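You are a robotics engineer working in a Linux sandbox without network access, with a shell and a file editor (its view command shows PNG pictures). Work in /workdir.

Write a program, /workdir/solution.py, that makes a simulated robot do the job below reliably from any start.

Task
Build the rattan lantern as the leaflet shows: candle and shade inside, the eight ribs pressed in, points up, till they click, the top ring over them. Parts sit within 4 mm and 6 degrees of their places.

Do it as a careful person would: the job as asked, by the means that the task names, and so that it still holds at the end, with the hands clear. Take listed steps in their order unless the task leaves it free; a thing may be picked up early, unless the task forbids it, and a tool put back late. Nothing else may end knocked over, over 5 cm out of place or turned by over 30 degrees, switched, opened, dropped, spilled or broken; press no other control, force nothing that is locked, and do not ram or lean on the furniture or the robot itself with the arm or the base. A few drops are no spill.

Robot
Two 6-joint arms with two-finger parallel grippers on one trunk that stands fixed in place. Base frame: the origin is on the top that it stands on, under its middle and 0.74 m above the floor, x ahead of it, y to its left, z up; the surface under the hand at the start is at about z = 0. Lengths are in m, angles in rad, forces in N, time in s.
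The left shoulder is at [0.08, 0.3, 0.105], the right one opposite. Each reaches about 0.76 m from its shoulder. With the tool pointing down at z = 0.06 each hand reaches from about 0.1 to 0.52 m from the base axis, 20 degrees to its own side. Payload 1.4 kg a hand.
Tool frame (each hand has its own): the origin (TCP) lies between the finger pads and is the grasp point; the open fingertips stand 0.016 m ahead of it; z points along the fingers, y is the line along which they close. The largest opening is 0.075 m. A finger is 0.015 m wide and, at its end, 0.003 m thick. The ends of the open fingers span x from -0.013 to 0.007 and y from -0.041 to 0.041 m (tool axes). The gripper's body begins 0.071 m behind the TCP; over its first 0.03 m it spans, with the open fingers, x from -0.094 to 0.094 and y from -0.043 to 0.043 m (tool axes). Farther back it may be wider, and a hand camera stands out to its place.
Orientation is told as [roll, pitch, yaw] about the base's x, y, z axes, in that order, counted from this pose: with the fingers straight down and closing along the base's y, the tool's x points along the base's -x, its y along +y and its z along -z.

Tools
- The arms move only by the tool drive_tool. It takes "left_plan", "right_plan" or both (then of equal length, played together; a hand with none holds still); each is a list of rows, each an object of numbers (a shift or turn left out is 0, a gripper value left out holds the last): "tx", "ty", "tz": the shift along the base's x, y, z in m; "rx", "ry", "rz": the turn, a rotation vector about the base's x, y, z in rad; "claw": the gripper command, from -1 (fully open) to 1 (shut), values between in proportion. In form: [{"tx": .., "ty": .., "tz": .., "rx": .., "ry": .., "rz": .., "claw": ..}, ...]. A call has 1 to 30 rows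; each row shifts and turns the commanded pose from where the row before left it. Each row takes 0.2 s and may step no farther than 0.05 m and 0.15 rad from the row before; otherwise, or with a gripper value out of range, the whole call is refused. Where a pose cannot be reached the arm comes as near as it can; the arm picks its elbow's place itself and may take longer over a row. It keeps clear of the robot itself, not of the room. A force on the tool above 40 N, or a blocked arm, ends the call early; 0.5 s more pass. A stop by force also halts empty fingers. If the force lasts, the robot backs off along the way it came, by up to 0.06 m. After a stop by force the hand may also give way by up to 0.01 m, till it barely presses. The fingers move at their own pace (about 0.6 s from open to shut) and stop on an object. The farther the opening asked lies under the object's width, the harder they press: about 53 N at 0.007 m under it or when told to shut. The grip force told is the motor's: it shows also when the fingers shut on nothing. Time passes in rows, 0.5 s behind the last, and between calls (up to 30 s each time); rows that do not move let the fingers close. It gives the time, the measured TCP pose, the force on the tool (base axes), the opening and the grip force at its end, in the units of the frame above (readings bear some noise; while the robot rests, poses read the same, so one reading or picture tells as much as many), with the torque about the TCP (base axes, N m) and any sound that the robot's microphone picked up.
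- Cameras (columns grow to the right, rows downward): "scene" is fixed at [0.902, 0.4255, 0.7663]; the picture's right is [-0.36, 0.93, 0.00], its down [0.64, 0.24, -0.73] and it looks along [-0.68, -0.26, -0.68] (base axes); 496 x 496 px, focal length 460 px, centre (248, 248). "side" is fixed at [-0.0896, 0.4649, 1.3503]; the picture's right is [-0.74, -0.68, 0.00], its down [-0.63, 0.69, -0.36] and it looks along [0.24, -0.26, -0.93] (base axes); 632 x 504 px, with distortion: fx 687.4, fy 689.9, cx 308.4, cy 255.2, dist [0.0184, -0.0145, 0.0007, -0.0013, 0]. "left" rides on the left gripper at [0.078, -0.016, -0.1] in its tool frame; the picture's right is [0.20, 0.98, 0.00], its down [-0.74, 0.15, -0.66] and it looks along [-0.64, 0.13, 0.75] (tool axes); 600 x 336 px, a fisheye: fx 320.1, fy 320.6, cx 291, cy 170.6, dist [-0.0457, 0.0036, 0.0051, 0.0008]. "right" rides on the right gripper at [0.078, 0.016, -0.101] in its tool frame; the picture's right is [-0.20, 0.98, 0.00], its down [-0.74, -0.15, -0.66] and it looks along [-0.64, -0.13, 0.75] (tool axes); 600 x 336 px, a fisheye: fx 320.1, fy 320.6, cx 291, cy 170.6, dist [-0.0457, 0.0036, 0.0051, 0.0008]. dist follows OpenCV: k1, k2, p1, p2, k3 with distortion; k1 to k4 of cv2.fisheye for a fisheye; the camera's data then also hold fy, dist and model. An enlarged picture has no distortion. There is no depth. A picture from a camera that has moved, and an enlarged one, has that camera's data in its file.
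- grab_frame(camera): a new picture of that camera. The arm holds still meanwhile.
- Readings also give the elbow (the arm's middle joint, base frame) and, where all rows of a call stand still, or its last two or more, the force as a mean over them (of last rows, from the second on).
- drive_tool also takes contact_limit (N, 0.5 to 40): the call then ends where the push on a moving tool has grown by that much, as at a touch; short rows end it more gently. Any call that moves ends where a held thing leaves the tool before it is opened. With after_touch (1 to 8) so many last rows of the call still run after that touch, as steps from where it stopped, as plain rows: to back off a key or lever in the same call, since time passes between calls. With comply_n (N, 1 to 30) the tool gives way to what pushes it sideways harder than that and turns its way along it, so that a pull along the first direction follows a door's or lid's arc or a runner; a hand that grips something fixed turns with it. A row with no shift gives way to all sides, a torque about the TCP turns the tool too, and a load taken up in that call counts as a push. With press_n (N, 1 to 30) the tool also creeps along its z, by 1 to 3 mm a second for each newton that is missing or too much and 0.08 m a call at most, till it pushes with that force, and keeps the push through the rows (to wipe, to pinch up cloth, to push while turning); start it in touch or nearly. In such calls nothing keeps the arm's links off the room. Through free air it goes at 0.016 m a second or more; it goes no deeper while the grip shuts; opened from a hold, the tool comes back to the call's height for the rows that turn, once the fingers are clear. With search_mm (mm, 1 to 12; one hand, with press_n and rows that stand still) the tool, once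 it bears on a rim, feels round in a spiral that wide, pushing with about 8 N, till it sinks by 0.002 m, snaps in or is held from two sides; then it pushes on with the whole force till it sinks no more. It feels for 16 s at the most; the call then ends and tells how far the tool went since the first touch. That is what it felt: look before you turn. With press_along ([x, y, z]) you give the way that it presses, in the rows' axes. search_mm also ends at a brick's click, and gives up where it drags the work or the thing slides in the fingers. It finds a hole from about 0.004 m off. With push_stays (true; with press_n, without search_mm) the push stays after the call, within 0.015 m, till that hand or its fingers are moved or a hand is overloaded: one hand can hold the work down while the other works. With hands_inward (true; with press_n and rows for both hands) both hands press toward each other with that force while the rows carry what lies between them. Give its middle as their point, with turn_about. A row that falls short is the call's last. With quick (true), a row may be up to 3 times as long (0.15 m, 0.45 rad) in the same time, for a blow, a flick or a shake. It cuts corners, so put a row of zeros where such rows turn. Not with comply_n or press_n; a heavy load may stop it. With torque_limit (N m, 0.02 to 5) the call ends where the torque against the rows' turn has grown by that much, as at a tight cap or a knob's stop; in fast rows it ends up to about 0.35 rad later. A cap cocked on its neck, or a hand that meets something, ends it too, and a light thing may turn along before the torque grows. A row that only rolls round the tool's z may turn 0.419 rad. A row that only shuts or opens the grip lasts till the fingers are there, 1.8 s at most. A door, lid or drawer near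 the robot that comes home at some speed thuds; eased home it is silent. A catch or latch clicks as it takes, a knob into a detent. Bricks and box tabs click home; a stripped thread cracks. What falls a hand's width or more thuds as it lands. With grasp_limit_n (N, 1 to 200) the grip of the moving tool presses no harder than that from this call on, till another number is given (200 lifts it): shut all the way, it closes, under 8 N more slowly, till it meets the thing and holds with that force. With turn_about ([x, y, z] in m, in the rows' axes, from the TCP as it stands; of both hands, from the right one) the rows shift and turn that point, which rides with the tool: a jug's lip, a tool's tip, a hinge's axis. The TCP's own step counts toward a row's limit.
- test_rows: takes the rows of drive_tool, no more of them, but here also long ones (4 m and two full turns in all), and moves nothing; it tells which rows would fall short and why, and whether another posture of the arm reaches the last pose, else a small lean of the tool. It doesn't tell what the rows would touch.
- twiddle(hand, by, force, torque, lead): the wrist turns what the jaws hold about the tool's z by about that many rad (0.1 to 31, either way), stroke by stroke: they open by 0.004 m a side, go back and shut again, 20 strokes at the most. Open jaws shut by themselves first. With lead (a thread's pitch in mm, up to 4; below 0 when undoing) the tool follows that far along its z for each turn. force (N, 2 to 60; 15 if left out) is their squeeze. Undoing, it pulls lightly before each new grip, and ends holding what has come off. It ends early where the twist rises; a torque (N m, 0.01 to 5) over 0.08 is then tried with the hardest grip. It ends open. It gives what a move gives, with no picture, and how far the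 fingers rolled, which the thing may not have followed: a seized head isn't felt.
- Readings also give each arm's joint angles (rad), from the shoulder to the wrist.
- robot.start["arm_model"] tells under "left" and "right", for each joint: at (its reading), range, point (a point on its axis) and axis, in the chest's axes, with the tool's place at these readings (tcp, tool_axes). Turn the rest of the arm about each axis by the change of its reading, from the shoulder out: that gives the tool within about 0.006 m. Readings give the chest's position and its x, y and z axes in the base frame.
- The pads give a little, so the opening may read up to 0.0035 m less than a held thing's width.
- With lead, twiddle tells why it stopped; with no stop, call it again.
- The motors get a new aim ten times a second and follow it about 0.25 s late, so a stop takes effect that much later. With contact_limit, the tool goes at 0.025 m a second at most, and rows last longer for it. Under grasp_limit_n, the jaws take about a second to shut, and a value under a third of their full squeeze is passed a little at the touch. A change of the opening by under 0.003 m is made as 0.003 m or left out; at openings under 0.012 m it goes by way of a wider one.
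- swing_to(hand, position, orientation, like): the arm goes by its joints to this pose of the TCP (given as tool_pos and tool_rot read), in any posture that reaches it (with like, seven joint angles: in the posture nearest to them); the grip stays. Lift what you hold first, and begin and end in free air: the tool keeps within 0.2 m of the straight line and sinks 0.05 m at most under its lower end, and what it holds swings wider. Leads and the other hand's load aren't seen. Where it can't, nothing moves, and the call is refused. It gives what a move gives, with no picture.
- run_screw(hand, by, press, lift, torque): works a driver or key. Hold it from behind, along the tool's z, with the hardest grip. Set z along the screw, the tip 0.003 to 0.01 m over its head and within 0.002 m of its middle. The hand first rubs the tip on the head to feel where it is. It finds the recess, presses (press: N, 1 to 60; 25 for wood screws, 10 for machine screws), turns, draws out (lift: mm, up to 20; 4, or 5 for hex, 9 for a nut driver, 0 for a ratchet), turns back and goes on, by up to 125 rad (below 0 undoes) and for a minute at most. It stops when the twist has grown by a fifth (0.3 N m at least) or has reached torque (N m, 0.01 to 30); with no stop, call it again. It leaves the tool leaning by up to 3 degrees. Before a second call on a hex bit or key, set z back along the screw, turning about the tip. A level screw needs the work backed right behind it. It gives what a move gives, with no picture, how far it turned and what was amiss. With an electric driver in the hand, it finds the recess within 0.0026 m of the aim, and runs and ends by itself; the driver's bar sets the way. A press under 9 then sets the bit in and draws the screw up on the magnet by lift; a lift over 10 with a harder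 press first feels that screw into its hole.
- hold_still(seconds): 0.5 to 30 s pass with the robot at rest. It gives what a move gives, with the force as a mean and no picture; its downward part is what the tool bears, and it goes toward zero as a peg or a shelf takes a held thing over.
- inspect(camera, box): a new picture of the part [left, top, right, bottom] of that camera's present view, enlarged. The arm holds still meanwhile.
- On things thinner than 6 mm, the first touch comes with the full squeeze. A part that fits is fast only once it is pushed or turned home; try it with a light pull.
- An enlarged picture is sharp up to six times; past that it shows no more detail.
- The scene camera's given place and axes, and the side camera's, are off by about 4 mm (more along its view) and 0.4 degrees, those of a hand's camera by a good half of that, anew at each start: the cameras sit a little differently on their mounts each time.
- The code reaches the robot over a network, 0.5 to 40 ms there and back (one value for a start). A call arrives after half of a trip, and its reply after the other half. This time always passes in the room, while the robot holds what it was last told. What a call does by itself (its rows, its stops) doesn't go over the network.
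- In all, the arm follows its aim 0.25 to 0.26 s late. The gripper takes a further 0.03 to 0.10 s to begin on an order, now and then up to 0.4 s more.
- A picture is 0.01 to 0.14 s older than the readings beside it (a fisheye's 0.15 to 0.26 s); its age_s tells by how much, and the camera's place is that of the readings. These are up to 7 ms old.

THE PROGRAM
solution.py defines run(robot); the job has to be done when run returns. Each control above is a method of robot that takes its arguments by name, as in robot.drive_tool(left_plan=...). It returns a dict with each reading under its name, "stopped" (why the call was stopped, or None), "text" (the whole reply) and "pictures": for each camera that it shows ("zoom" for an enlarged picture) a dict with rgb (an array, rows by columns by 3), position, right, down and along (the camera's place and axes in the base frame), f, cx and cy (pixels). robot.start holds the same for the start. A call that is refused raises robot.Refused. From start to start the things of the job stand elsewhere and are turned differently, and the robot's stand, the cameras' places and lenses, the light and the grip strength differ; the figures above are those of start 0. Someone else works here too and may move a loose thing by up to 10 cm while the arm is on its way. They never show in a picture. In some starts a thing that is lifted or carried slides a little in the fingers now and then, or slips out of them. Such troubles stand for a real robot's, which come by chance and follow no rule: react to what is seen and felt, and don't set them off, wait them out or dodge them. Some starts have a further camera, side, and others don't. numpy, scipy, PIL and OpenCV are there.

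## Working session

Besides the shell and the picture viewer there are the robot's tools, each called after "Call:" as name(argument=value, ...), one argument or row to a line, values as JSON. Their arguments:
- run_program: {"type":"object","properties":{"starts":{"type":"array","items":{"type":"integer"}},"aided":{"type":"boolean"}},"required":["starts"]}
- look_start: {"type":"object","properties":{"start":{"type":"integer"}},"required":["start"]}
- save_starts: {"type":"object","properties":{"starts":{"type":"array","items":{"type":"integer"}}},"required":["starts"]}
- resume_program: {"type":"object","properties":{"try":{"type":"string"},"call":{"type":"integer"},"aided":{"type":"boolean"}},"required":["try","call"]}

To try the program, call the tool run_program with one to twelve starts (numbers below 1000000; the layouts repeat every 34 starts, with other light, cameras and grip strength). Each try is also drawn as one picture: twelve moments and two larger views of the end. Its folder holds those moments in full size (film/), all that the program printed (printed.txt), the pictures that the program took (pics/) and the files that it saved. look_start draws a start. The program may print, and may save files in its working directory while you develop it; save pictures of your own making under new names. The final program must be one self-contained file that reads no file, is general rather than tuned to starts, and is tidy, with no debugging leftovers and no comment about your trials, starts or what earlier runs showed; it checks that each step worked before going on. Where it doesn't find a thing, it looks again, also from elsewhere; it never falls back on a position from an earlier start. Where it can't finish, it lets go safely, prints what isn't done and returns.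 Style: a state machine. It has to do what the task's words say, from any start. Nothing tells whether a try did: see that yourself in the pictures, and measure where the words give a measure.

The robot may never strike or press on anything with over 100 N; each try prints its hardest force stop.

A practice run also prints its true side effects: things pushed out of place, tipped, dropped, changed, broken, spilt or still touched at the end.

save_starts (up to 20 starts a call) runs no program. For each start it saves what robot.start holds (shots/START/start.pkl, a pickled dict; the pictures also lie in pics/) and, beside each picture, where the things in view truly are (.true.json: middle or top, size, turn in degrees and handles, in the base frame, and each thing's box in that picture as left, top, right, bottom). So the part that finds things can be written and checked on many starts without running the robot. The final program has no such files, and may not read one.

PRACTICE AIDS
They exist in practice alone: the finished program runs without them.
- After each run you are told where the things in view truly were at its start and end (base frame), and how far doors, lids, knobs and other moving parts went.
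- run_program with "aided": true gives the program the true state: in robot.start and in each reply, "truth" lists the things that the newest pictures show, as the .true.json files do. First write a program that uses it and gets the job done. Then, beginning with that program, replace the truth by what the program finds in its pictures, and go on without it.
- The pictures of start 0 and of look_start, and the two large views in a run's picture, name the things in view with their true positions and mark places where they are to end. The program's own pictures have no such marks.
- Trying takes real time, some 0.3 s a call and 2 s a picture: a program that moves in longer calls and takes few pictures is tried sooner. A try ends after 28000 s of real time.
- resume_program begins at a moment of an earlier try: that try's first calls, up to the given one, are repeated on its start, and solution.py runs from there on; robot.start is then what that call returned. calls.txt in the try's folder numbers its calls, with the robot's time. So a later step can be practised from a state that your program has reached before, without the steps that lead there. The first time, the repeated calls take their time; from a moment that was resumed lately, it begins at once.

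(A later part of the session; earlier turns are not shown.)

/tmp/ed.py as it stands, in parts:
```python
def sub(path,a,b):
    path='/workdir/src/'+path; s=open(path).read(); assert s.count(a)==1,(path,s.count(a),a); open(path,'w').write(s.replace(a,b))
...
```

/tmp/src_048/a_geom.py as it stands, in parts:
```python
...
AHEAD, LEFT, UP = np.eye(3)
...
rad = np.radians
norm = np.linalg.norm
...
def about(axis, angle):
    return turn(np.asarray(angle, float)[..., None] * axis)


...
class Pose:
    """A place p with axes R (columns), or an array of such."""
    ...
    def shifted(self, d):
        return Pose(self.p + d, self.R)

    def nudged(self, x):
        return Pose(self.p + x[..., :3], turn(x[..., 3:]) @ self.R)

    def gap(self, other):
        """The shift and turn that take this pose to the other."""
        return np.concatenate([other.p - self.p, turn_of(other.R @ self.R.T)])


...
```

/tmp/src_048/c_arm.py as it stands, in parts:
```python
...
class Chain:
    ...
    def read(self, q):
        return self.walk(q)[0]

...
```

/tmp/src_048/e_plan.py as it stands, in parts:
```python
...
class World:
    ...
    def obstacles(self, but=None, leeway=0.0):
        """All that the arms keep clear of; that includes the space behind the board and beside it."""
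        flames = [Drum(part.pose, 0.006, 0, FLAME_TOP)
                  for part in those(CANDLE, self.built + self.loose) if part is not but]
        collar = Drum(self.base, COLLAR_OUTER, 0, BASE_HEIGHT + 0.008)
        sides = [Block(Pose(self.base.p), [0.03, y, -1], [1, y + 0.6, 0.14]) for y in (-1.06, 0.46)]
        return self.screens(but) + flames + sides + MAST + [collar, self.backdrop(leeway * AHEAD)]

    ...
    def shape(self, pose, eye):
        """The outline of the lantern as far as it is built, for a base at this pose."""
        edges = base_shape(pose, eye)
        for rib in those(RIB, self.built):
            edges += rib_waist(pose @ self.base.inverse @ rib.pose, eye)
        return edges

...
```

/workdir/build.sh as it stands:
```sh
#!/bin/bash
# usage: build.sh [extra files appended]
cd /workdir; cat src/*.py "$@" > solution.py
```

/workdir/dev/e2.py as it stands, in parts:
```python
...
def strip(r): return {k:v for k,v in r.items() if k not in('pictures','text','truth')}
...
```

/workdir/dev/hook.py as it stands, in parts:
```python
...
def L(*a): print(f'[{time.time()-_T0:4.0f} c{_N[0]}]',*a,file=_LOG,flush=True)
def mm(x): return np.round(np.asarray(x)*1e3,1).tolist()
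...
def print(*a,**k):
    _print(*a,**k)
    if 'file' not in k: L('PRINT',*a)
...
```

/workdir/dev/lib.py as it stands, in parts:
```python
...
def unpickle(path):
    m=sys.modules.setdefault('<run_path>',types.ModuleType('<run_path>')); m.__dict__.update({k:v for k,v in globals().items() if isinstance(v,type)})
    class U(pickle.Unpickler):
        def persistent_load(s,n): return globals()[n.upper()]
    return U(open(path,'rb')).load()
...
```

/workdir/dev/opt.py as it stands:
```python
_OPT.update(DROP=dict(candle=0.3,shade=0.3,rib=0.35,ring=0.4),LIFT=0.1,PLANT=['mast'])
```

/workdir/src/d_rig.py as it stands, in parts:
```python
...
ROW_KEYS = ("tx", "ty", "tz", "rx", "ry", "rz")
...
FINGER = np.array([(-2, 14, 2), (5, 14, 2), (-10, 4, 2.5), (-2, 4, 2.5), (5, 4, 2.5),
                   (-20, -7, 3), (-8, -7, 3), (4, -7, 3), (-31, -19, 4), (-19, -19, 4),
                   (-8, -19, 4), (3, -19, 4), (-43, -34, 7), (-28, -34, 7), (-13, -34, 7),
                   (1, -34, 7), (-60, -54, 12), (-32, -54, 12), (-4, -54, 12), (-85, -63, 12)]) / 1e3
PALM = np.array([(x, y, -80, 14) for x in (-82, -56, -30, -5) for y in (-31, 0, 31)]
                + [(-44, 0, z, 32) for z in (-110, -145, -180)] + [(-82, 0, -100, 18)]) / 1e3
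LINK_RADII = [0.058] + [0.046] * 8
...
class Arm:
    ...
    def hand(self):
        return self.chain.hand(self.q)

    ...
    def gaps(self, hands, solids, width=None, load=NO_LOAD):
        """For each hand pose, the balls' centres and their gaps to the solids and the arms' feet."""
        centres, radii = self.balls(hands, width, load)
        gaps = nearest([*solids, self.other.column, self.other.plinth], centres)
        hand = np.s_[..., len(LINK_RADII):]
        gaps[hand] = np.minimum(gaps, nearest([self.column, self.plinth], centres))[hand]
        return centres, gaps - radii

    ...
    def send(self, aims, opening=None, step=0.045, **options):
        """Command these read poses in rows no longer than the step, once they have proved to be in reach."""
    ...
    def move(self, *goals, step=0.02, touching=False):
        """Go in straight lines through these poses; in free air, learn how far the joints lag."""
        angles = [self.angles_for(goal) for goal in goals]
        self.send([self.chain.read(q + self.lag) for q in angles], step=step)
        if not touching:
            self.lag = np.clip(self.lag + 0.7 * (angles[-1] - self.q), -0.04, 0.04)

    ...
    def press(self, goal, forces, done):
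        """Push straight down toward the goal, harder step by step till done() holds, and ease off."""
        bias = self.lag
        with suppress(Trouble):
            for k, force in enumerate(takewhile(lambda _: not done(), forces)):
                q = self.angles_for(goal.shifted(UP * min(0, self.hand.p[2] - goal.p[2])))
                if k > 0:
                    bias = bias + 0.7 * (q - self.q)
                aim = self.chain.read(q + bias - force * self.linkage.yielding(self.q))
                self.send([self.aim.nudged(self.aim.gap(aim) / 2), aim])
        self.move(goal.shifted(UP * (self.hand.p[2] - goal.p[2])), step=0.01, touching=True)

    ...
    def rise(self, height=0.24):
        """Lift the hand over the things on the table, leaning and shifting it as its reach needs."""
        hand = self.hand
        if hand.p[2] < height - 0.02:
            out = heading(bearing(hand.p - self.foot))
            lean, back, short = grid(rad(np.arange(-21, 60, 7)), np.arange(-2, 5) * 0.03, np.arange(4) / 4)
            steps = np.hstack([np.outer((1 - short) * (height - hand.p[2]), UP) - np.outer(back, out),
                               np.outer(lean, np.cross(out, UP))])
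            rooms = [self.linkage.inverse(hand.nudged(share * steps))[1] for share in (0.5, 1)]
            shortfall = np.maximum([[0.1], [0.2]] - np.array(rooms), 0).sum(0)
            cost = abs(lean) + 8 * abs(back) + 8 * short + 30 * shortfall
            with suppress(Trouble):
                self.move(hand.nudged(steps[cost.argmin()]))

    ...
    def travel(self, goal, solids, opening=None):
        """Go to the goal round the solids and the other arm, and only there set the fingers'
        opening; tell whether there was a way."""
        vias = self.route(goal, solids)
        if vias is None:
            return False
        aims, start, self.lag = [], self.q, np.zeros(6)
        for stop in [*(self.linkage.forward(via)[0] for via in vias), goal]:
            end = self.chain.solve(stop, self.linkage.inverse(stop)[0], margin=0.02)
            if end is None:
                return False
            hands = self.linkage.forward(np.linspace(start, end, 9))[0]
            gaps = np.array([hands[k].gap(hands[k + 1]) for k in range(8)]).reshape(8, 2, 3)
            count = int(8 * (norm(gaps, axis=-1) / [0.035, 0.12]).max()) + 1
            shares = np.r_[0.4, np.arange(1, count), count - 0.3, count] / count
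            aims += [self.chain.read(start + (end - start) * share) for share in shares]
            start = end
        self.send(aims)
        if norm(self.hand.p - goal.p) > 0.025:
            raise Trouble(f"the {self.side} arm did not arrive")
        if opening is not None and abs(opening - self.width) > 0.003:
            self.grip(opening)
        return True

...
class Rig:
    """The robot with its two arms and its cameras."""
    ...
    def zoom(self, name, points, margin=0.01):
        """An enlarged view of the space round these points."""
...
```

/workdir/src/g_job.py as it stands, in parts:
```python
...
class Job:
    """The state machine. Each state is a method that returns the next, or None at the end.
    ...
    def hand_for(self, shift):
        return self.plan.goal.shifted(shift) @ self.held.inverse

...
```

```bash
cd /workdir && cat > dev/x_aim.py <<'EOF'

_call1=Rig.call
def _lcall(s,control,**k):
    r=_call1(s,control,**k)
    if control=='drive_tool':
        sd='left' if 'left_plan' in k else 'right'; a=s.arms[sd]
        tot=np.sum([[row[x] for x in ROW_KEYS] for row in k[sd+'_plan']],0)
        L('     drv',sd,len(k[sd+'_plan']),'sum',mm(tot),'aim0',mm(a.aim.p),'read',mm(a.reading.p),'gap',mm(a.aim.nudged(tot).gap(a.reading)),'F',r[sd+'_force'],r['stopped'])
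        if r['stopped']: L(r['text']); L(str({kk:v for kk,v in r.items() if kk not in('text','pictures')}))
    return r
Rig.call=_lcall
_press=Job.press
def press(s):
    for n in s.rig.lenses: s.rig.zoom(n,np.vstack([s.plan.goal.p,s.plan.goal.p+0.17*UP]),0.05)
    return _press(s)
Job.press=press
EOF
echo "_OPT.update(RESUME='/workdir/runs/048_start3429/st_782_insert.pkl',STOP=lambda s,n: n=='choose' or s.setbacks>2)" > dev/opt.py
./build.sh dev/hook.py dev/x_aim.py
```

```text
(no output)
```

Call:
resume_program(
  try="048_start3429",
  call=782,
)

```text
start 3429: the program ran to its end; ended at 1031 s after 113 calls; force stops 1, the hardest at 44 N; side effects: none; picture: runs/049_start3429/film.png
truly, at the start (base frame, m): battery candle middle [0.165, 0.227, 0.042], turned -140.0 degrees; woven shade middle [0.207, 0.362, 0.062], turned -121.0 degrees; top ring middle [0.394, 0.29, 0.017], turned -178.0 degrees; cane rib middle [0.285, -0.14, 0.084], turned -90.0 degrees; cane rib middle [0.285, -0.195, 0.084], turned -90.0 degrees; cane rib middle [0.279, -0.257, 0.083], turned -34.0 degrees; cane rib middle [0.292, -0.312, 0.083], turned -102.0 degrees; cane rib middle [0.37, -0.14, 0.084], turned -90.0 degrees; cane rib middle [0.37, -0.195, 0.084], turned -90.0 degrees; cane rib middle [0.37, -0.25, 0.084], turned -90.0 degrees; cane rib middle [0.37, -0.305, 0.084], turned -90.0 degrees; lantern base middle [0.32, 0.05, 0.024], turned -90.0 degrees; teal work t-shirt middle [0.466, 0.598, 0.046], its own corners (two of the hem, then the upper outer ends) [[0.509, 0.697, 0.002], [0.49, 0.665, 0.002], [0.426, 0.695, 0.031], [0.44, 0.694, 0.004]], the middle of its top edge [0.445, 0.54, 0.079], 12% lying open; lantern work board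 middle [0.34, 0.05, 0.018], turned -90.0 degrees; leaflet middle [0.603, -0.007, 0.133], turned -92.0 degrees
truly, at the end (base frame, m): battery candle middle [0.322, 0.049, 0.069], turned -73.0 degrees; woven shade middle [0.323, 0.05, 0.084], turned 148.0 degrees; top ring middle [0.394, 0.29, 0.017], turned -178.0 degrees; cane rib middle [0.379, 0.05, 0.092], turned -178.0 degrees; cane rib middle [0.281, 0.09, 0.092], turned -54.0 degrees; cane rib middle [0.322, -0.004, 0.105], turned -28.0 degrees; cane rib middle [0.265, 0.05, 0.092], turned -65.0 degrees; cane rib middle [0.362, 0.009, 0.092], turned -78.0 degrees; cane rib middle [0.362, 0.09, 0.092], turned -61.0 degrees; cane rib middle [0.322, 0.107, 0.092], turned -10.0 degrees; cane rib middle [0.077, -0.001, 0.006], turned -139.0 degrees; leaflet middle [0.603, -0.007, 0.133], turned -92.0 degrees; lantern work board middle [0.34, 0.05, 0.018], turned -90.0 degrees; lantern base middle [0.322, 0.05, 0.024], turned -90.0 degrees; teal work t-shirt middle [0.466, 0.598, 0.046], its own corners (two of the hem, then the upper outer ends) [[0.509, 0.697, 0.002], [0.49, 0.665, 0.002], [0.426, 0.695, 0.031], [0.44, 0.694, 0.004]], the middle of its top edge [0.445, 0.54, 0.079], 12% lying open
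check: the rib is 7 mm off
stopped
575 s, 895 calls
```

```bash
cd /workdir && grep -v "^\[.* f[0-9]" runs/049_start3429/log.txt | cut -c1-330 | tail -95; ls runs/049_start3429/pics | tail -20
```

```text
[ 509 c825]      drv left 1 sum [0.9, -1.0, -2.9, -0.0, 0.8, 2.3] aim0 [315.7, -5.2, 172.2] read [318.3, -6.4, 169.1] gap [1.7, -0.2, -0.2, 4.4, -0.7, -1.7] F [-0.8, 0.2, -0.2] None
[ 509 c825]    mv l err [-0.2, -0.0, 0.5] lag [3.5, -7.2, 7.5, -4.9, 2.9, 4.6] F [-0.8, 0.2, -0.2] 
[ 510 c827]      drv left 3 sum [0.2, -0.1, -9.9, 0.8, 2.1, 2.6] aim0 [316.6, -6.2, 169.3] read [318.5, -9.0, 166.2] gap [1.8, -2.7, 6.8, -17.9, -17.6, -2.0] F [0.5, 1.0, 2.7] None
[ 510 c827]    mv l err [-0.0, -2.7, 7.1] lag [3.5, -7.2, 7.5, -4.9, 2.9, 4.6] F [0.5, 1.0, 2.7]  part rtz [6.4, -2.4, 12.1]
[ 512 c829]      drv left 4 sum [-0.1, 0.9, 12.0, -0.0, -0.1, -0.3] aim0 [316.7, -6.3, 159.4] read [318.3, -5.4, 170.7] gap [1.7, -0.0, -0.7, 2.6, 1.8, 3.6] F [1.0, -1.2, 0.7] None
[ 512 c829]    mv l err [-0.1, 0.2, -0.4] lag [2.6, -6.5, 5.1, -2.2, -0.2, 1.5] F [1.0, -1.2, 0.7] 
[ 518 c832]      drv right 24 sum [-136.5, -98.9, 17.5, -91.7, -993.2, 1590.1] aim0 [416.2, -18.5, 116.3] read [281.1, -115.5, 134.5] gap [1.3, 1.8, 0.7, 63.5, 159.2, 98.0] F [0.9, -0.3, -0.5] None
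[ 518 c832]    tr r True to [273.1, -109.2, 131.7] err [1.3, 1.8, 0.6]
[ 520 c833]   miss rtz [-0.1, -0.3, -0.4] turn 1.6
[ 521 c835]      drv left 2 sum [-0.4, 0.3, 0.1, -21.6, -15.8, -2.8] aim0 [316.6, -5.4, 171.4] read [318.7, -5.1, 171.6] gap [2.5, -0.1, 0.1, 7.5, 1.6, -0.9] F [0.6, -0.5, 1.5] None
[ 521 c835]    mv l err [0.8, 0.0, 0.7] lag [4.6, -8.2, 10.8, -9.3, 3.3, 4.8] F [0.6, -0.5, 1.5] 
[ 524 c838]   miss rtz [0.0, 0.9, 0.7] turn 0.3
[ 525 c840]      drv left 2 sum [-0.6, -0.2, -0.3, -3.2, -0.9, 2.3] aim0 [316.2, -5.0, 171.5] read [317.2, -5.0, 170.7] gap [1.5, 0.3, -0.5, 3.5, 0.4, -0.8] F [0.1, -0.2, 0.4] None
[ 525 c840]    mv l err [-0.7, 0.3, -0.4] lag [4.6, -6.1, 6.4, -4.9, 4.2, 4.1] F [0.1, -0.2, 0.4] 
[ 533 c845]      drv right 16 sum [161.7, 51.4, 63.1, 169.5, 611.7, -1453.8] aim0 [279.8, -117.3, 133.8] read [441.4, -64.6, 195.4] gap [-0.0, 1.4, -1.5, -2.1, 45.5, 23.0] F [-1.9, 0.9, -1.5] None
[ 533 c845]    tr r True to [433.8, -55.7, 191.8] err [-0.0, 1.3, -1.6]
[ 534 c846]   miss rtz [-0.4, -0.4, -0.4] turn 0.2
[ 535 c848]      drv left 1 sum [-0.0, -0.5, -2.3, 4.5, 2.6, -0.3] aim0 [315.7, -5.3, 171.2] read [317.7, -5.2, 169.2] gap [2.0, 0.6, 0.2, 2.1, 0.3, -1.5] F [-1.1, 0.1, 0.7] None
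[ 535 c848]    mv l err [0.3, 0.4, 0.6] lag [6.7, -5.1, 6.3, -4.5, 7.1, 4.0] F [-1.1, 0.1, 0.7] 
[ 536 c850]      drv left 3 sum [-0.2, -0.4, -10.0, 1.6, 0.3, 0.9] aim0 [315.7, -5.8, 169.0] read [318.4, -8.2, 165.5] gap [2.9, -2.0, 6.5, -21.7, -15.4, -3.1] F [-0.7, 1.7, 3.5] None
[ 536 c850]    mv l err [1.0, -2.6, 6.4] lag [6.7, -5.1, 6.3, -4.5, 7.1, 4.0] F [-0.7, 1.7, 3.5]  part rtz [6.2, -0.7, 11.5]
[ 537 c852]      drv left 4 sum [-0.5, -0.5, 12.0, -0.1, 0.1, -0.2] aim0 [315.5, -6.2, 159.0] read [315.7, -6.6, 170.9] gap [0.7, 0.1, -0.1, -1.2, 3.8, -1.6] F [0.5, -1.5, 0.0] None
[ 537 c852]    mv l err [-1.2, -0.3, -0.2] lag [5.1, -3.6, 3.6, -2.1, 6.9, -0.0] F [0.5, -1.5, 0.0] 
[ 541 c855]      drv right 10 sum [-224.0, -101.9, -97.3, 195.2, 54.7, 665.3] aim0 [441.4, -66.0, 196.9] read [218.6, -167.6, 98.6] gap [1.2, 0.3, -1.1, 7.8, -44.6, -5.9] F [0.6, -1.3, 0.2] None
[ 541 c855]    tr r True to [210.6, -157.8, 99.8] err [1.2, 0.3, -1.1]
[ 543 c856]   miss rtz [-0.4, -1.8, -0.2] turn 2.3
[ 544 c858]      drv left 2 sum [0.8, -0.8, 0.7, -33.5, -22.7, -1.5] aim0 [315.0, -6.7, 171.0] read [317.7, -5.7, 171.5] gap [2.0, 1.9, -0.2, 5.0, -0.2, 0.4] F [0.2, 0.0, -0.7] None
[ 544 c858]    mv l err [0.9, 1.6, -0.1] lag [8.0, -1.6, 3.9, -6.4, 7.4, 4.2] F [0.2, 0.0, -0.7] 
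[ 551 c863]      drv right 11 sum [260.3, 123.8, 59.3, -210.8, 139.6, -926.7] aim0 [217.4, -167.9, 99.7] read [478.2, -44.4, 160.7] gap [0.5, -0.3, 1.7, 36.7, 58.1, 5.4] F [1.4, -0.4, 0.1] None
[ 551 c863]    tr r True to [470.0, -33.6, 153.7] err [0.5, -0.3, 1.6]
[ 553 c864]   miss rtz [-0.9, 2.4, -0.1] turn 0.2
[ 554 c866]      drv left 1 sum [-0.5, 0.1, -3.0, -1.7, 0.2, -1.3] aim0 [315.7, -7.6, 171.7] read [317.1, -6.0, 168.3] gap [1.9, 1.5, -0.3, 5.0, -1.4, -0.2] F [0.3, 0.1, 1.0] None
[ 554 c866]    mv l err [0.2, 0.1, -0.2] lag [8.1, -1.8, 3.6, -6.1, 7.1, 6.0] F [0.3, 0.1, 1.0] 
[ 555 c868]      drv left 3 sum [-0.1, -0.2, -9.4, -1.0, 1.4, 0.2] aim0 [315.2, -7.5, 168.6] read [315.9, -7.5, 158.5] gap [0.8, 0.2, -0.8, 6.0, -2.8, -2.5] F [0.2, -0.2, -0.1] None
[ 555 c868]    mv l err [-1.1, -1.3, -0.5] lag [8.1, -1.8, 3.6, -6.1, 7.1, 6.0] F [0.2, -0.2, -0.1]  part rtz [-0.1, -2.0, 4.5]
[ 559 c872] STATE press rib left w10.9
[ 560 c874]      drv left 2 sum [-5.3, 6.8, -25.6, 61.9, 61.8, 3.6] aim0 [315.1, -7.7, 159.3] read [317.5, -7.7, 156.1] gap [7.7, -6.9, 22.4, -62.9, -53.1, 0.9] F [-3.8, 5.1, 12.4] None
[ 561 c876]      drv left 2 sum [-7.1, 9.0, -21.2, 65.6, 55.1, -0.6] aim0 [309.8, -0.8, 133.7] read [316.7, -6.5, 152.8] gap [14.0, -14.6, 40.3, -123.4, -103.4, 0.5] F [-1.3, 1.3, 13.7] None
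[ 562 c878]      drv left 2 sum [-3.9, 5.3, -12.4, 36.6, 26.7, -1.4] aim0 [302.7, 8.1, 112.5] read [316.8, -6.8, 149.6] gap [18.0, -20.2, 49.6, -160.7, -127.8, -0.9] F [-2.7, 1.9, 18.7] None
[ 564 c880]      drv left 2 sum [-4.4, 5.9, -14.2, 37.6, 25.1, -0.1] aim0 [298.8, 13.4, 100.0] read [316.6, -6.0, 146.6] gap [22.2, -25.3, 60.8, -198.9, -150.5, -10.9] F [-3.9, 2.8, 23.7] None
[ 565 c882]      drv left 2 sum [-4.2, 5.8, -13.6, 39.5, 20.7, 6.4] aim0 [294.4, 19.3, 85.8] read [315.5, -7.8, 146.4] gap [25.3, -32.9, 74.2, -247.5, -182.1, -15.7] F [-5.6, 7.5, 32.5] None
[ 566 c884]      drv left 2 sum [-7.2, 9.9, -14.1, 59.3, 45.9, 2.5] aim0 [290.2, 25.1, 72.2] read [316.7, -5.9, 145.2] gap [33.8, -40.9, 87.1, -301.7, -223.2, -14.6] F [-5.7, 3.1, 34.9] None
[ 567 c886]    !! left None stopped in row 2 (left hand): the force on the tool passed its limit at 44 N (the readings are from after the stop); the commanded pose is now the measured one [-0.7, 0.7, 5.0] _elbow: [0.0279, 0.33, 0.361]
right_tool_pos: [0.478, -0.0447, 0.1597]
right_tool_rot: [0.19, 0.642, -1.447]
right_force: [0.4, -0.5, 0.2]
right_torque: [-0.02, -0.03, -0.02]
right_grip_width: 0.0033
right_grip_force: 0.1
right_joint angles: [0.288, 0.485, 0.0, 1.346, 0.965, 0.988, 1.904]
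right_elbow: [0.1971, -0.2591, 0.3389]
left joints allow a turn about the tool's z of: [1.92, -2.094]
chest position: [-0.0001, -0.0002, 0.105]
chest axes: [[1.0, 0.0, 0.0001], [0.0, 1.0, 0.0], [-0.0001, 0.0, 1.0]]
stops so far: 1, the hardest at 44 N
stopped in row 2 (left hand): the force on the tool passed its limit at 44 N (the readings are from after the stop); the commanded pose is now the measured one
[ 567 c886]      drv left 2 sum [-7.4, 8.9, -13.7, 54.8, 37.0, 1.1] aim0 [282.9, 35.0, 58.1] read [320.3, -13.1, 165.7] gap [44.8, -57.0, 121.4, -426.7, -310.8, -24.4] F [-0.7, 0.7, 5.0] stopped in row 2 (left hand): the force on the tool passed its limit at 44 N (the readings are from after the stop); the commanded pose is now 
[ 567 c886] t: 1021.4
left_tool_pos: [0.3203, -0.0131, 0.1657]
left_tool_rot: [-0.253, -1.412, -0.803]
left_force: [-0.7, 0.7, 5.0]
left_torque: [0.0, 0.07, 0.0]
left_grip_width: 0.0109
left_grip_force: 57.7
left_joint angles: [0.757, -0.243, 0.0, 2.525, -0.553, 1.272, -0.007]
left_elbow: [0.0279, 0.33, 0.361]
right_tool_pos: [0.478, -0.0447, 0.1597]
right_tool_rot: [0.19, 0.642, -1.447]
right_force: [0.4, -0.5, 0.2]
right_torque: [-0.02, -0.03, -0.02]
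right_grip_width: 0.0033
right_grip_force: 0.1
right_joint angles: [0.288, 0.485, 0.0, 1.346, 0.965, 0.988, 1.904]
right_elbow: [0.1971, -0.2591, 0.3389]
left joints allow a turn about the tool's z of: [1.92, -2.094]
chest position: [-0.0001, -0.0002, 0.105]
chest axes: [[1.0, 0.0, 0.0001], [0.0, 1.0, 0.0], [-0.0001, 0.0, 1.0]]
stops so far: 1, the hardest at 44 N
stopped in row 2 (left hand): the force on the tool passed its limit at 44 N (the readings are from after the stop); the commanded pose is now the measured one
[ 567 c886] {'stopped': 'stopped in row 2 (left hand): the force on the tool passed its limit at 44 N (the readings are from after the stop); the commanded pose is now the measured one', 't': 1021.4, 'left_tool_pos': [0.3203, -0.0131, 0.1657], 'left_tool_rot': [-0.253, -1.412, -0.803], 'left_force': [-0.7, 0.7, 5.0], 'left_torqu
[ 568 c888]      drv left 2 sum [-4.4, 5.6, 0.2, 70.4, 39.8, 11.9] aim0 [320.3, -13.1, 165.7] read [316.6, -7.8, 166.0] gap [0.7, -0.3, 0.1, 3.7, -4.6, -0.3] F [0.4, -0.5, 4.0] None
[ 568 c888]    mv l err [-1.1, -1.8, 0.4] lag [8.1, -1.8, 3.6, -6.1, 7.1, 6.0] F [0.4, -0.5, 4.0]  part rtz [1.1, -1.7, 12.0]
[ 568 c888] STATE release rib left w10.9
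[ 569 c889]      drv left 1 sum [0.0, 0.0, 0.0, 0.0, 0.0, 0.0] aim0 [315.9, -7.5, 165.9] read [314.6, -4.5, 156.6] gap [-1.3, 3.0, -9.3, 34.6, 17.5, 2.4] F [0.2, -0.3, 3.2] None
[ 570 c891]      drv left 4 sum [-3.1, 2.0, 51.1, 30.1, 18.0, 1.5] aim0 [315.9, -7.5, 165.9] read [308.3, 1.4, 195.0] gap [-4.5, 6.8, -21.9, 68.7, 55.4, 5.2] F [-0.4, 1.5, -2.1] None
[ 570 c891]    mv l err [-6.3, 5.8, -21.5] lag [2.6, -7.7, -2.8, -40.0, -3.5, 7.8] F [-0.4, 1.5, -2.1] 
[ 573 c893]      drv left 23 sum [-56.3, 409.8, 66.4, 49.4, 569.2, 1562.0] aim0 [312.8, -5.4, 216.9] read [251.5, 411.1, 263.4] gap [-5.0, 6.7, -19.9, -49.2, 207.2, -46.9] F [1.5, 1.1, 0.1] None
[ 573 c894]      drv left 1 sum [0.0, 0.0, 0.0, 0.0, 0.0, 0.0] aim0 [256.5, 404.4, 283.3] read [251.1, 411.2, 263.5] gap [-5.4, 6.8, -19.8, -48.2, 75.3, 12.9] F [1.0, 0.3, 0.1] None
[ 573 c894]    tr l True to [250.4, 409.8, 280.0] err [-5.6, 6.8, -19.6]
[ 573 c894] STATE check rib left w3.6
[ 575 c895] PRINT check: the rib is 7 mm off
[ 575 c895] STATE choose 
[ 575 c895] PRINT stopped
[ 575 c895] PRINT 575 s, 895 calls
[ 575 c895] RSS 178
909_zoom.json
909_zoom.png
912_zoom.json
912_zoom.png
913_zoom.json
913_zoom.png
914_zoom.json
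914_zoom.png
917_zoom.json
917_zoom.png
922_zoom.json
922_zoom.png
923_zoom.json
923_zoom.png
924_zoom.json
924_zoom.png
925_zoom.json
925_zoom.png
948_zoom.json
948_zoom.png
```

```bash
cd /workdir && python - <<'EOF'
import cv2,numpy as np
ims=[cv2.imread(f'runs/049_start3429/pics/{n}_zoom.png') for n in (922,923,924,925)]
ims=[cv2.resize(i,(int(i.shape[1]*480/i.shape[0]),480)) for i in ims]
W=max(ims[0].shape[1]+ims[1].shape[1],ims[2].shape[1]+ims[3].shape[1])
rows=[np.hstack(ims[:2]),np.hstack(ims[2:])]
rows=[np.pad(r,((0,0),(0,W-r.shape[1]),(0,0))) for r in rows]
cv2.imwrite('v/p49.png',np.vstack(rows))
EOF
cat runs/04[0-8]_*/log.txt 2>/dev/null | grep "snap None" | sed 's/.*, \([-0-9.]*\)\].*/\1/' | python -c "
import sys,numpy as np
a=np.array([float(x) for x in sys.stdin]); print(len(a),np.percentile(a,[0,5,50,90,95,99,100]),np.sort(a)[-12:])"
cat runs/03[0-9]_*/log.txt 2>/dev/null | grep "snap None" | sed 's/.*, \([-0-9.]*\)\].*/\1/' | python -c "
import sys,numpy as np
a=np.array([float(x) for x in sys.stdin]); print(len(a),np.percentile(a,[0,5,50,90,95,99,100]),np.sort(a)[-12:])"
```

```text
258 [ 4.4   12.    15.1   17.6   18.215 19.443 20.7  ] [18.4 18.5 18.6 18.6 18.7 18.8 18.9 19.2 19.4 19.5 20.  20.7]
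84 [-2.7   12.415 15.4   16.87  17.77  18.519 19.1  ] [16.7 16.8 16.8 16.9 17.1 17.3 17.6 17.8 17.8 17.9 18.4 19.1]
```

View /workdir/v/p49.png

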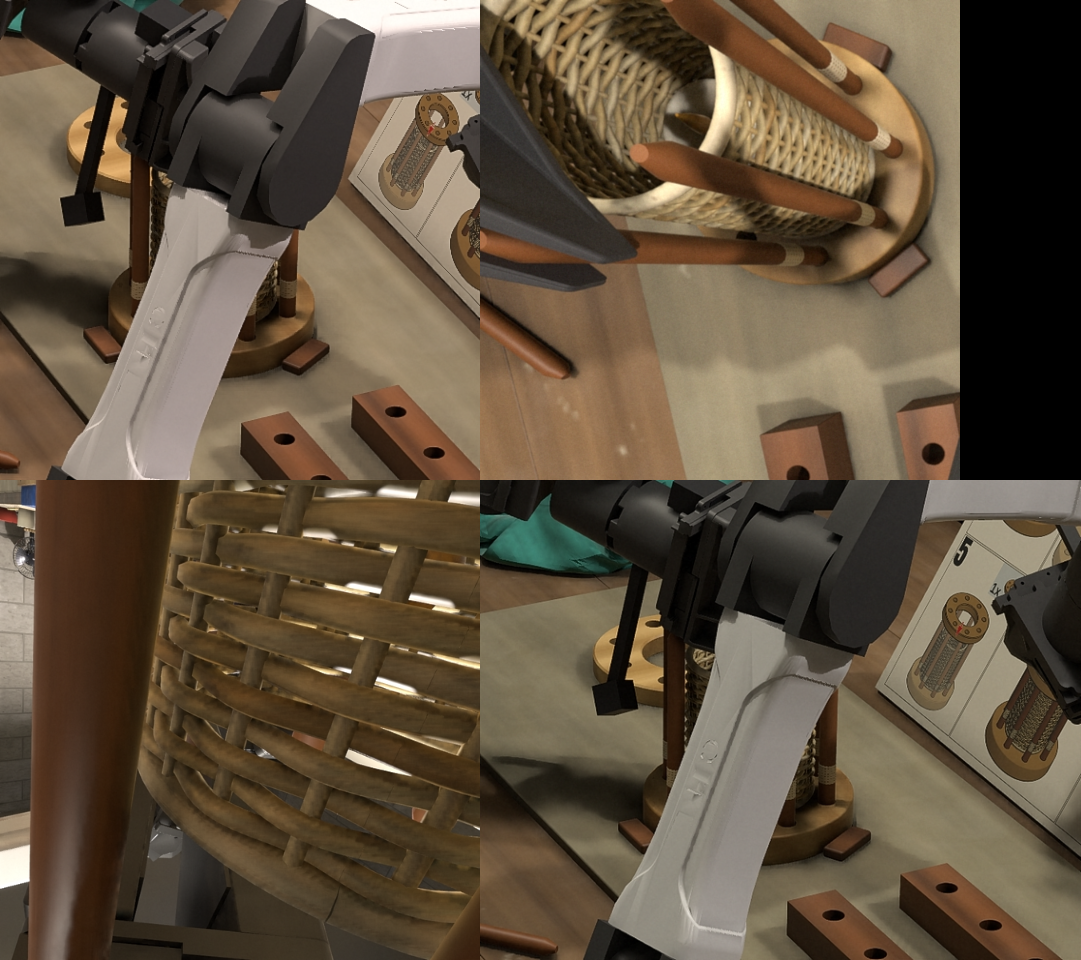

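```bash
cd /workdir && for n in 922 923 924 925; do cat runs/049_start3429/pics/${n}_zoom.json | tr -d '\n ' | cut -c1-400; echo; done; cat dev/lib.py; grep -n "f[0-9]* rib" runs/049_start3429/log.txt | cut -c1-200 | tail -12
```

```text
{"position":[-0.7493,-2.1168,1.5021],"right":[0.9137,-0.4063,0.0],"down":[-0.1994,-0.4485,-0.8713],"along":[0.354,0.7961,-0.4908],"f":4071.8,"cx":98.6,"cy":179.3,"age_s":0.071}

{"position":[0.4755,-0.044,0.289],"right":[0.9878,-0.1537,0.0265],"down":[-0.1549,-0.9867,0.0503],"along":[0.0184,-0.0539,-0.9984],"f":498.5,"cx":755.1,"cy":370.9,"age_s":0.247}

{"position":[0.2426,0.0837,0.1071],"right":[0.8142,0.5329,-0.23],"down":[-0.0767,0.4915,0.8675],"along":[0.5755,-0.6886,0.4411],"f":500.6,"cx":233.2,"cy":349.1,"age_s":0.182}

{"position":[-0.6011,-1.7005,1.0399],"right":[0.905,-0.4255,0.0],"down":[-0.1759,-0.374,-0.9106],"along":[0.3874,0.824,-0.4133],"f":3315.0,"cx":141.8,"cy":173.9,"age_s":0.09}

import glob,pickle,json,sys,time,os
for _f in sorted(glob.glob('/workdir/src/*.py')): exec(compile(open(_f).read(),_f,'exec'))
np.set_printoptions(precision=2,suppress=True,linewidth=200)
def draw(fit,k=0,size=400):
    v=fit.views[k]; im=v.rgb.copy()
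    for t in fit.traces():
        if t.index==k:
            for u in t.uv: cv2.circle(im,tuple(int(a) for a in np.round(u*8)),10,(0,255,255),-1,cv2.LINE_AA,3)
    im=cv2.resize(im,(size,int(size*im.shape[0]/im.shape[1])),interpolation=cv2.INTER_AREA)
    cv2.putText(im,f'{v.name} {fit.seen[k]:.0f}/{fit.expected[k]}',(3,14),0,.5,(255,255,0),1)
    return im
def sheet(ims,n=4,name='/workdir/v/a.png'):
    h=max(i.shape[0] for i in ims); w=max(i.shape[1] for i in ims)
    ims=[np.pad(i,((0,h-i.shape[0]),(0,w-i.shape[1]),(0,0))) for i in ims]
    while len(ims)%n: ims.append(np.zeros_like(ims[0]))
    cv2.imwrite(name,np.vstack([np.hstack(ims[i:i+n]) for i in range(0,len(ims),n)])[...,::-1])
def load_pic(png):
    j=json.load(open(png[:-4]+'.json')); j['rgb']=cv2.imread(png)[...,::-1].copy(); return j
def tune(items,dims,its=6,width=.0015,fix=()):
    """items: (view,pose,shape(dims)->fn,free 'eye'|'part',hidden) ; joint fit of dims"""
    names=list(dims); d=dict(dims); items=[list(i) for i in items]
    for it in range(its):
        n=len(names); H=np.eye(n)*1e4; b=np.zeros(n); back=[]; stats={}
        for I in items:
            views,pose,shape,free,hid=I; A=[];D=[];r=[];w=[]
            for v in views:
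                es=shape(d)(pose,v.pose.p); ds=[shape({**d,k:d[k]+1e-6})(pose,v.pose.p) for k in names]
                for ei,e in enumerate(es):
                    keep=v.lens.inside(v.project(e.points),8)
                    if hid is not None: keep&=~hid(e.points,v.pose.p)
                    if keep.sum()<3 or any(len(x[ei].points)!=len(keep) for x in ds): continue
                    e=e.only(keep); t=Trace(0,v,e,v.pose,lever_of(e.points,pose.p))
                    o,c=t.offsets(width if it<3 else width/2)
                    A.append(np.einsum('ni,nij->nj',t.normal,t.J)/t.scale)
                    D.append(np.stack([((v.project(x[ei].points[keep])-t.uv)*t.normal).sum(1)/t.scale/1e-6 for x in ds],1))
                    r.append(o); w.append((c>.1)/(1+(o/(width/3 if it<3 else .0003))**2)**2/.0002**2); stats.setdefault(ei,[]).append(o[c>.1])
            A,D,r,w=map(np.concatenate,(A,D,r,w)); Hi=np.linalg.inv((A.T*w)@A+np.eye(6)*1e2); C=(A.T*w)@D
            H+=(D.T*w)@D-C.T@Hi@C; b+=(D.T*w)@r-C.T@Hi@((A.T*w)@r); back.append((Hi,C,(A.T*w)@r))
        for k in fix: H[names.index(k),names.index(k)]+=1e16
        s=np.linalg.solve(H,b)
        for k,x in zip(names,s): d[k]+=x
        for I,(Hi,C,g) in zip(items,back): I[1]=I[1].nudged(Hi@(g-C@s))
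    print({k:(round(float(d[k])*1e3,2),round(1e3*float(x),2)) for k,x in zip(names,np.sqrt(np.diag(np.linalg.inv(H))))})
    print('mad',{k:round(1e3*float(np.median(np.abs(np.concatenate(v)))),2) for k,v in stats.items()})
    return d,items
def truth_of(n):
    T={}; ribs={}
    for f in sorted(glob.glob(f'/workdir/shots/{n}/pics/*.true.json')):
        for t in json.load(open(f))['things']:
            if t['name']=='cane rib': ribs[tuple(t['centre'])]=t
            else: T[t['name'].split()[-1]]=t
    T['ribs']=list(ribs.values()); return T
def start_of(n): return pickle.load(open(f'/workdir/shots/{n}/start.pkl','rb'))
STARTS=sorted(int(x) for x in os.listdir('/workdir/shots'))
import types
def unpickle(path):
    m=sys.modules.setdefault('<run_path>',types.ModuleType('<run_path>')); m.__dict__.update({k:v for k,v in globals().items() if isinstance(v,type)})
    class U(pickle.Unpickler):
        def persistent_load(s,n): return globals()[n.upper()]
    return U(open(path,'rb')).load()
def revive(v):
    if v.log is None: v.log=np.log(cv2.GaussianBlur(v.rgb.astype(np.float32),(0,0),0.6)+8)
    return v
def crops(fit,c,R=.06,S=150):
    ims=[]; tr=fit.traces()
    for k,v in enumerate(fit.views):
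        if not fit.expected[k]: continue
        uv=v.project(c); r=R*v.lens.f[0]/norm(c-v.pose.p); g=S/2/r; M=np.array([[g,0,S/2-uv[0]*g],[0,g,S/2-uv[1]*g]]); a=cv2.warpAffine(v.rgb,M,(S,S))
        for t in tr:
            if t.index==k:
                for u in t.uv: cv2.circle(a,tuple(int(8*x) for x in M@np.r_[u,1]),5,(0,255,255),-1,cv2.LINE_AA,3)
        cv2.putText(a,f'{v.name[:2]} {fit.seen[k]:.0f}/{fit.expected[k]}',(3,12),0,.4,(255,255,0),1); ims.append(a)
    return ims
class Refused(Exception): pass
50:[ 504 c820]    f20 rib 0.73 sc27/36 ri37/52 si14/14 ri36/55 at [308.2, 4.8, 33.3] d [-4.8, 6.7, -0.9] tilt [2.0, -3.0] sd [0.2, 0.2, 0.3, 3.9]
55:[ 508 c823]    f22 rib 0.64 ri37/58 at [312.7, -0.9, 35.0] d [-0.6, -0.2, 0.2] tilt [-0.1, -0.0] sd [0.4, 0.2, 0.5, 3.0]
64:[ 513 c830]    f24 rib 0.73 ri43/60 at [312.0, 1.3, 34.2] d [-1.1, 2.7, 0.1] tilt [0.3, -1.1] sd [0.7, 0.2, 0.9, 3.8]
68:[ 520 c833]    f26 rib 0.84 ri48/59 ri43/51 at [311.5, 1.5, 34.1] d [-1.6, 2.8, 0.0] tilt [1.0, -1.2] sd [0.2, 0.2, 0.3, 3.4]
75:[ 524 c838]    f30 rib 0.90 sc34/38 ri55/60 si39/44 at [314.1, -0.4, 35.0] d [-0.1, 0.3, -0.1] tilt [0.1, -0.3] sd [0.3, 0.4, 0.3, 4.0]
82:[ 529 c843]    f34 rib 0.90 sc31/37 ri51/54 si41/46 at [313.4, -1.1, 34.3] d [0.6, 0.1, 0.2] tilt [-0.1, 0.2] sd [0.3, 0.5, 0.4, 4.1]
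86:[ 534 c846]    f36 rib 0.84 sc30/36 ri53/55 si41/46 ri42/61 at [313.8, -0.5, 33.8] d [1.0, 0.8, -0.3] tilt [-0.1, 0.2] sd [0.1, 0.2, 0.2, 2.8]
95:[ 539 c853]    f38 rib 0.64 ri36/57 at [310.0, 3.6, 34.6] d [-1.8, 5.7, 0.3] tilt [0.7, -1.7] sd [0.6, 0.3, 1.1, 5.3]
99:[ 543 c856]    f40 rib 0.77 ri43/57 ri40/51 at [309.0, 3.8, 33.7] d [-2.8, 5.9, -0.7] tilt [1.3, -1.9] sd [0.2, 0.2, 0.3, 3.7]
106:[ 548 c861]    f44 rib 0.75 sc28/38 ri45/64 si21/24 at [314.3, 0.9, 34.0] d [-0.3, -0.1, -0.5] tilt [-0.0, -0.3] sd [0.3, 0.5, 0.4, 4.2]
110:[ 553 c864]    f46 rib 0.76 sc29/38 ri49/62 si19/23 ri46/64 at [313.5, -0.5, 34.8] d [-1.1, -1.5, 0.4] tilt [-0.1, -0.2] sd [0.2, 0.2, 0.2, 2.7]
172:[ 575 c895]    f48 rib 0.76 ri41/54 at [308.0, -3.5, 20.9] d [-5.5, -2.3, 3.4] tilt [0.9, 4.8] sd [1.1, 0.3, 1.5, 6.2]
```

```bash
cd /workdir && python - <<'EOF'
exec(open('dev/lib.py').read())
job,n,name=unpickle('runs/048_start3429/st_782_insert.pkl')
arm=job.plan.arm; w=job.world
h0=job.hand_for(0); print('lean at first',180-np.degrees(h0.tilt))
def rep(h):
    c,g=arm.gaps(h,w.obstacles(),0.012); k=g.argsort()[:4]
    print(' lean',round(180-np.degrees(h.tilt),1),'gaps',np.round(g[k]*1e3,1),'ball',k,'of',len(g),np.round(c[k[0]]*1e3), 'cam',np.round((h@arm.chain.mount).p*1e3))
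rep(h0)
ax=h0.R[:,1]
for d in (-12,-9,-6,-3,3,6,9,12):
    h=Pose(h0.p,about(ax,rad(d))@h0.R); print(d,end=''); rep(h)
q=np.array([0.757,-0.243,0.0,2.525,-0.553,1.272,-0.007])[arm.chain.used]; h=arm.chain.hand(q); rep(h)
print(len(LINK_RADII),2*len(FINGER),len(PALM))
EOF
```

```text
lean at first 65.65880519884132
 lean 65.7 gaps [ 6.   6.4  8.4 11.1] ball [58 13 16 59] of 73 [251.  46. 186.] cam [238. 100. 118.]
-12 lean 77.7 gaps [-8.7  1.8  6.7  7.1] ball [58 59 16 47] of 73 [248.  51. 170.] cam [242.  93.  93.]
-9 lean 74.7 gaps [-5.4  3.2  7.1  7.3] ball [58 59 16 13] of 73 [248.  50. 174.] cam [241.  95.  99.]
-6 lean 71.7 gaps [-1.7  5.4  7.   7.5] ball [58 59 13 16] of 73 [249.  49. 178.] cam [240.  97. 106.]
-3 lean 68.7 gaps [2.1 6.7 8.  8.1] ball [58 13 16 59] of 73 [250.  48. 182.] cam [239.  99. 112.]
3 lean 62.7 gaps [ 6.2  8.8  9.8 11.4] ball [13 16 58 36] of 73 [321.   3. 142.] cam [237. 102. 125.]
6 lean 59.7 gaps [ 5.9  9.2 11.8 12.3] ball [13 16 36 10] of 73 [321.   4. 142.] cam [237. 102. 132.]
9 lean 56.7 gaps [ 5.7  9.6 11.7 12.1] ball [13 16 10 36] of 73 [321.   4. 142.] cam [236. 103. 138.]
12 lean 53.7 gaps [ 5.4 10.1 11.1 12.2] ball [13 16 10 12] of 73 [321.   4. 142.] cam [236. 103. 145.]
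 lean 80.3 gaps [-1.4  5.7  5.9  8.3] ball [58 72 59 67] of 73 [251.  46. 178.] cam [248.  84.  99.]
9 40 16
```

```bash
cd /workdir && cat /tmp/ed.py && cat runs/04[0-8]_*/log.txt | grep " tr . True" | sed 's/.*err \[\(.*\)\]/\1/' | python -c "
import sys,numpy as np
a=np.array([np.linalg.norm([float(v) for v in x.split(',')]) for x in sys.stdin]); print(len(a),np.percentile(a,[50,90,99,99.9,100]),np.sort(a)[-12:].round(1))"
python - <<'EOF'
exec(open('/tmp/ed.py').read())
sub('src/d_rig.py','''        bias = self.lag
        with suppress(Trouble):
            for k, force in enumerate(takewhile(lambda _: not done(), forces)):''','''        bias, most = self.lag, self.push + max(forces)
        with suppress(Trouble):
            for k, force in enumerate(takewhile(lambda _: not done() and self.push < most, forces)):''')
sub('src/d_rig.py','''        """Lift the hand over the things on the table, leaning and shifting it as its reach needs."""
''','''        """Lift the hand over the things on the table, leaning and shifting it as its reach needs.
        Where that way is barred, draw it back along the fingers."""
''')
sub('src/d_rig.py','''            with suppress(Trouble):
                self.move(hand.nudged(steps[cost.argmin()]))
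''','''            for goal in hand.nudged(steps[cost.argmin()]), hand.shifted(-0.045 * hand.z):
                with suppress(Trouble):
                    self.move(goal)
                    break
''')
sub('src/d_rig.py','''        self.send(aims)
        if norm(self.hand.p - goal.p) > 0.025:
            raise''','''        self.send(aims)
        # A stop by force can leave the robot's own aim apart from ours; that shows only in free air.
        if norm(self.reading.p - self.aim.p) > 0.012:
            self.aim = self.reading
        if norm(self.hand.p - goal.p) > 0.025:
            raise''')
EOF
diff -r src /tmp/src_048
```

```text
def sub(path,a,b):
    path='/workdir/src/'+path; s=open(path).read(); assert s.count(a)==1,(path,s.count(a),a); open(path,'w').write(s.replace(a,b))
def between(path,a,b,new):
    path='/workdir/src/'+path; s=open(path).read(); i=s.index(a); j=s.index(b,i); open(path,'w').write(s[:i]+new+s[j:])
5860 [ 2.23606798  4.62385121  6.46290795 16.01666266 17.28033564] [ 7.7  7.9  7.9  7.9  8.2 16.  16.4 16.6 16.8 17.  17.3 17.3]Traceback (most recent call last):
  File "<stdin>", line 2, in <module>
  File "<string>", line 2, in sub
FileNotFoundError: [Errno 2] No such file or directory: '/workdir/src/src/d_rig.py'
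```

```bash
cd /workdir && python - <<'EOF'
import glob,re,numpy as np
for f in sorted(glob.glob('runs/04[0-8]_*/log.txt')):
    for l in open(f):
        if ' tr ' in l and 'True' in l:
            e=np.array([float(v) for v in l.split('err [')[1].split(']')[0].split(',')])
            if np.linalg.norm(e)>10: print(f,l.strip())
EOF
python - <<'EOF'
exec(open('/tmp/ed.py').read())
sub('d_rig.py','''        bias = self.lag
        with suppress(Trouble):
            for k, force in enumerate(takewhile(lambda _: not done(), forces)):''','''        bias, most = self.lag, self.push + max(forces)
        with suppress(Trouble):
            for k, force in enumerate(takewhile(lambda _: not done() and self.push < most, forces)):''')
sub('d_rig.py','''        """Lift the hand over the things on the table, leaning and shifting it as its reach needs."""
''','''        """Lift the hand over the things on the table, leaning and shifting it as its reach needs.
        Where that way is barred, draw it back along the fingers."""
''')
sub('d_rig.py','''            with suppress(Trouble):
                self.move(hand.nudged(steps[cost.argmin()]))
''','''            for goal in hand.nudged(steps[cost.argmin()]), hand.shifted(-0.045 * hand.z):
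                with suppress(Trouble):
                    self.move(goal)
                    break
''')
sub('d_rig.py','''        self.send(aims)
        if norm(self.hand.p - goal.p) > 0.025:
            raise''','''        self.send(aims)
        # A stop by force can leave the robot's own aim apart from ours; that shows only in free air.
        if norm(self.reading.p - self.aim.p) > 0.012:
            self.aim = self.reading
        if norm(self.hand.p - goal.p) > 0.025:
            raise''')
EOF
diff -r /tmp/src_048 src; ls runs/048_start3419/*.pkl | sort -t_ -k3 -n | tail -5
```

```text
runs/047_start5110/log.txt [1237 c782]    tr l True to [250.6, 410.0, 280.0] err [6.5, 12.0, -10.6]
runs/047_start5110/log.txt [1240 c786]    tr l True to [112.9, 488.1, 214.4] err [7.9, 11.4, -9.4]
runs/047_start5110/log.txt [1243 c789]    tr l True to [301.0, 314.9, 268.9] err [7.1, 10.0, -10.2]
runs/047_start5110/log.txt [1247 c794]    tr l True to [271.8, 450.7, 219.6] err [6.7, 10.6, -10.9]
runs/047_start5110/log.txt [1250 c797]    tr l True to [250.6, 410.0, 280.0] err [6.6, 12.2, -10.3]
runs/047_start5110/log.txt [1407 c854]    tr l True to [373.4, -14.4, 84.4] err [7.6, 11.3, -10.2]
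runs/047_start5110/log.txt [1412 c858]    tr l True to [206.8, 33.8, 86.4] err [7.4, 9.9, -10.8]
diff -r /tmp/src_048/d_rig.py src/d_rig.py
143c143
<         bias = self.lag
---
>         bias, most = self.lag, self.push + max(forces)
145c145
<             for k, force in enumerate(takewhile(lambda _: not done(), forces)):
---
>             for k, force in enumerate(takewhile(lambda _: not done() and self.push < most, forces)):
166c166,167
<         """Lift the hand over the things on the table, leaning and shifting it as its reach needs."""
---
>         """Lift the hand over the things on the table, leaning and shifting it as its reach needs.
>         Where that way is barred, draw it back along the fingers."""
176,177c177,180
<             with suppress(Trouble):
<                 self.move(hand.nudged(steps[cost.argmin()]))
---
>             for goal in hand.nudged(steps[cost.argmin()]), hand.shifted(-0.045 * hand.z):
>                 with suppress(Trouble):
>                     self.move(goal)
>                     break
228a232,234
>         # A stop by force can leave the robot's own aim apart from ours; that shows only in free air.
>         if norm(self.reading.p - self.aim.p) > 0.012:
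>             self.aim = self.reading
runs/048_start3419/st_1010_align.pkl
runs/048_start3419/st_1029_insert.pkl
runs/048_start3419/st_1064_choose.pkl
runs/048_start3419/st_1087_survey.pkl
runs/048_start3419/st_1110_choose.pkl
```

```bash
cd /workdir && echo "_OPT.update(RESUME='/workdir/runs/048_start3429/st_782_insert.pkl')" > dev/opt.py
./build.sh dev/hook.py
```

```text
(no output)
```

Call:
resume_program(
  try="048_start3429",
  call=782,
)

```text
start 3429: the program ran to its end; ended at 1143 s after 246 calls; force stops 0; side effects: none; picture: runs/050_start3429/film.png
truly, at the start (base frame, m): battery candle middle [0.165, 0.227, 0.042], turned -140.0 degrees; woven shade middle [0.207, 0.362, 0.062], turned -121.0 degrees; top ring middle [0.394, 0.29, 0.017], turned -178.0 degrees; cane rib middle [0.285, -0.14, 0.084], turned -90.0 degrees; cane rib middle [0.285, -0.195, 0.084], turned -90.0 degrees; cane rib middle [0.279, -0.257, 0.083], turned -34.0 degrees; cane rib middle [0.292, -0.312, 0.083], turned -102.0 degrees; cane rib middle [0.37, -0.14, 0.084], turned -90.0 degrees; cane rib middle [0.37, -0.195, 0.084], turned -90.0 degrees; cane rib middle [0.37, -0.25, 0.084], turned -90.0 degrees; cane rib middle [0.37, -0.305, 0.084], turned -90.0 degrees; lantern base middle [0.32, 0.05, 0.024], turned -90.0 degrees; teal work t-shirt middle [0.466, 0.598, 0.046], its own corners (two of the hem, then the upper outer ends) [[0.509, 0.697, 0.002], [0.49, 0.665, 0.002], [0.426, 0.695, 0.031], [0.44, 0.694, 0.004]], the middle of its top edge [0.445, 0.54, 0.079], 12% lying open; lantern work board middle [0.34, 0.05, 0.018], turned -90.0 degrees; leaflet middle [0.603, -0.007, 0.133], turned -92.0 degrees
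truly, at the end (base frame, m): battery candle middle [0.323, 0.05, 0.069], turned -73.0 degrees; woven shade middle [0.323, 0.05, 0.084], turned 148.0 degrees; top ring middle [0.321, 0.05, 0.144], turned 135.0 degrees; cane rib middle [0.379, 0.05, 0.092], turned -178.0 degrees; cane rib middle [0.281, 0.09, 0.092], turned -54.0 degrees; cane rib middle [0.323, -0.007, 0.093], turned -26.0 degrees; cane rib middle [0.265, 0.049, 0.092], turned -63.0 degrees; cane rib middle [0.363, 0.01, 0.092], turned -77.0 degrees; cane rib middle [0.362, 0.091, 0.092], turned -60.0 degrees; cane rib middle [0.322, 0.107, 0.092], turned -10.0 degrees; cane rib middle [0.282, 0.009, 0.092], turned -46.0 degrees; teal work t-shirt middle [0.466, 0.598, 0.046], its own corners (two of the hem, then the upper outer ends) [[0.509, 0.697, 0.002], [0.49, 0.665, 0.002], [0.426, 0.695, 0.031], [0.44, 0.694, 0.004]], the middle of its top edge [0.445, 0.54, 0.079], 12% lying open; lantern base middle [0.322, 0.05, 0.024], turned -89.0 degrees
All parts are in their places; 7 of 8 ribs were heard to click.
196 s, 1028 calls
```

```bash
cd /workdir && echo "_OPT.update(RESUME='/workdir/runs/048_start3419/st_1110_choose.pkl')" > dev/opt.py
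```

```text
(no output)
```

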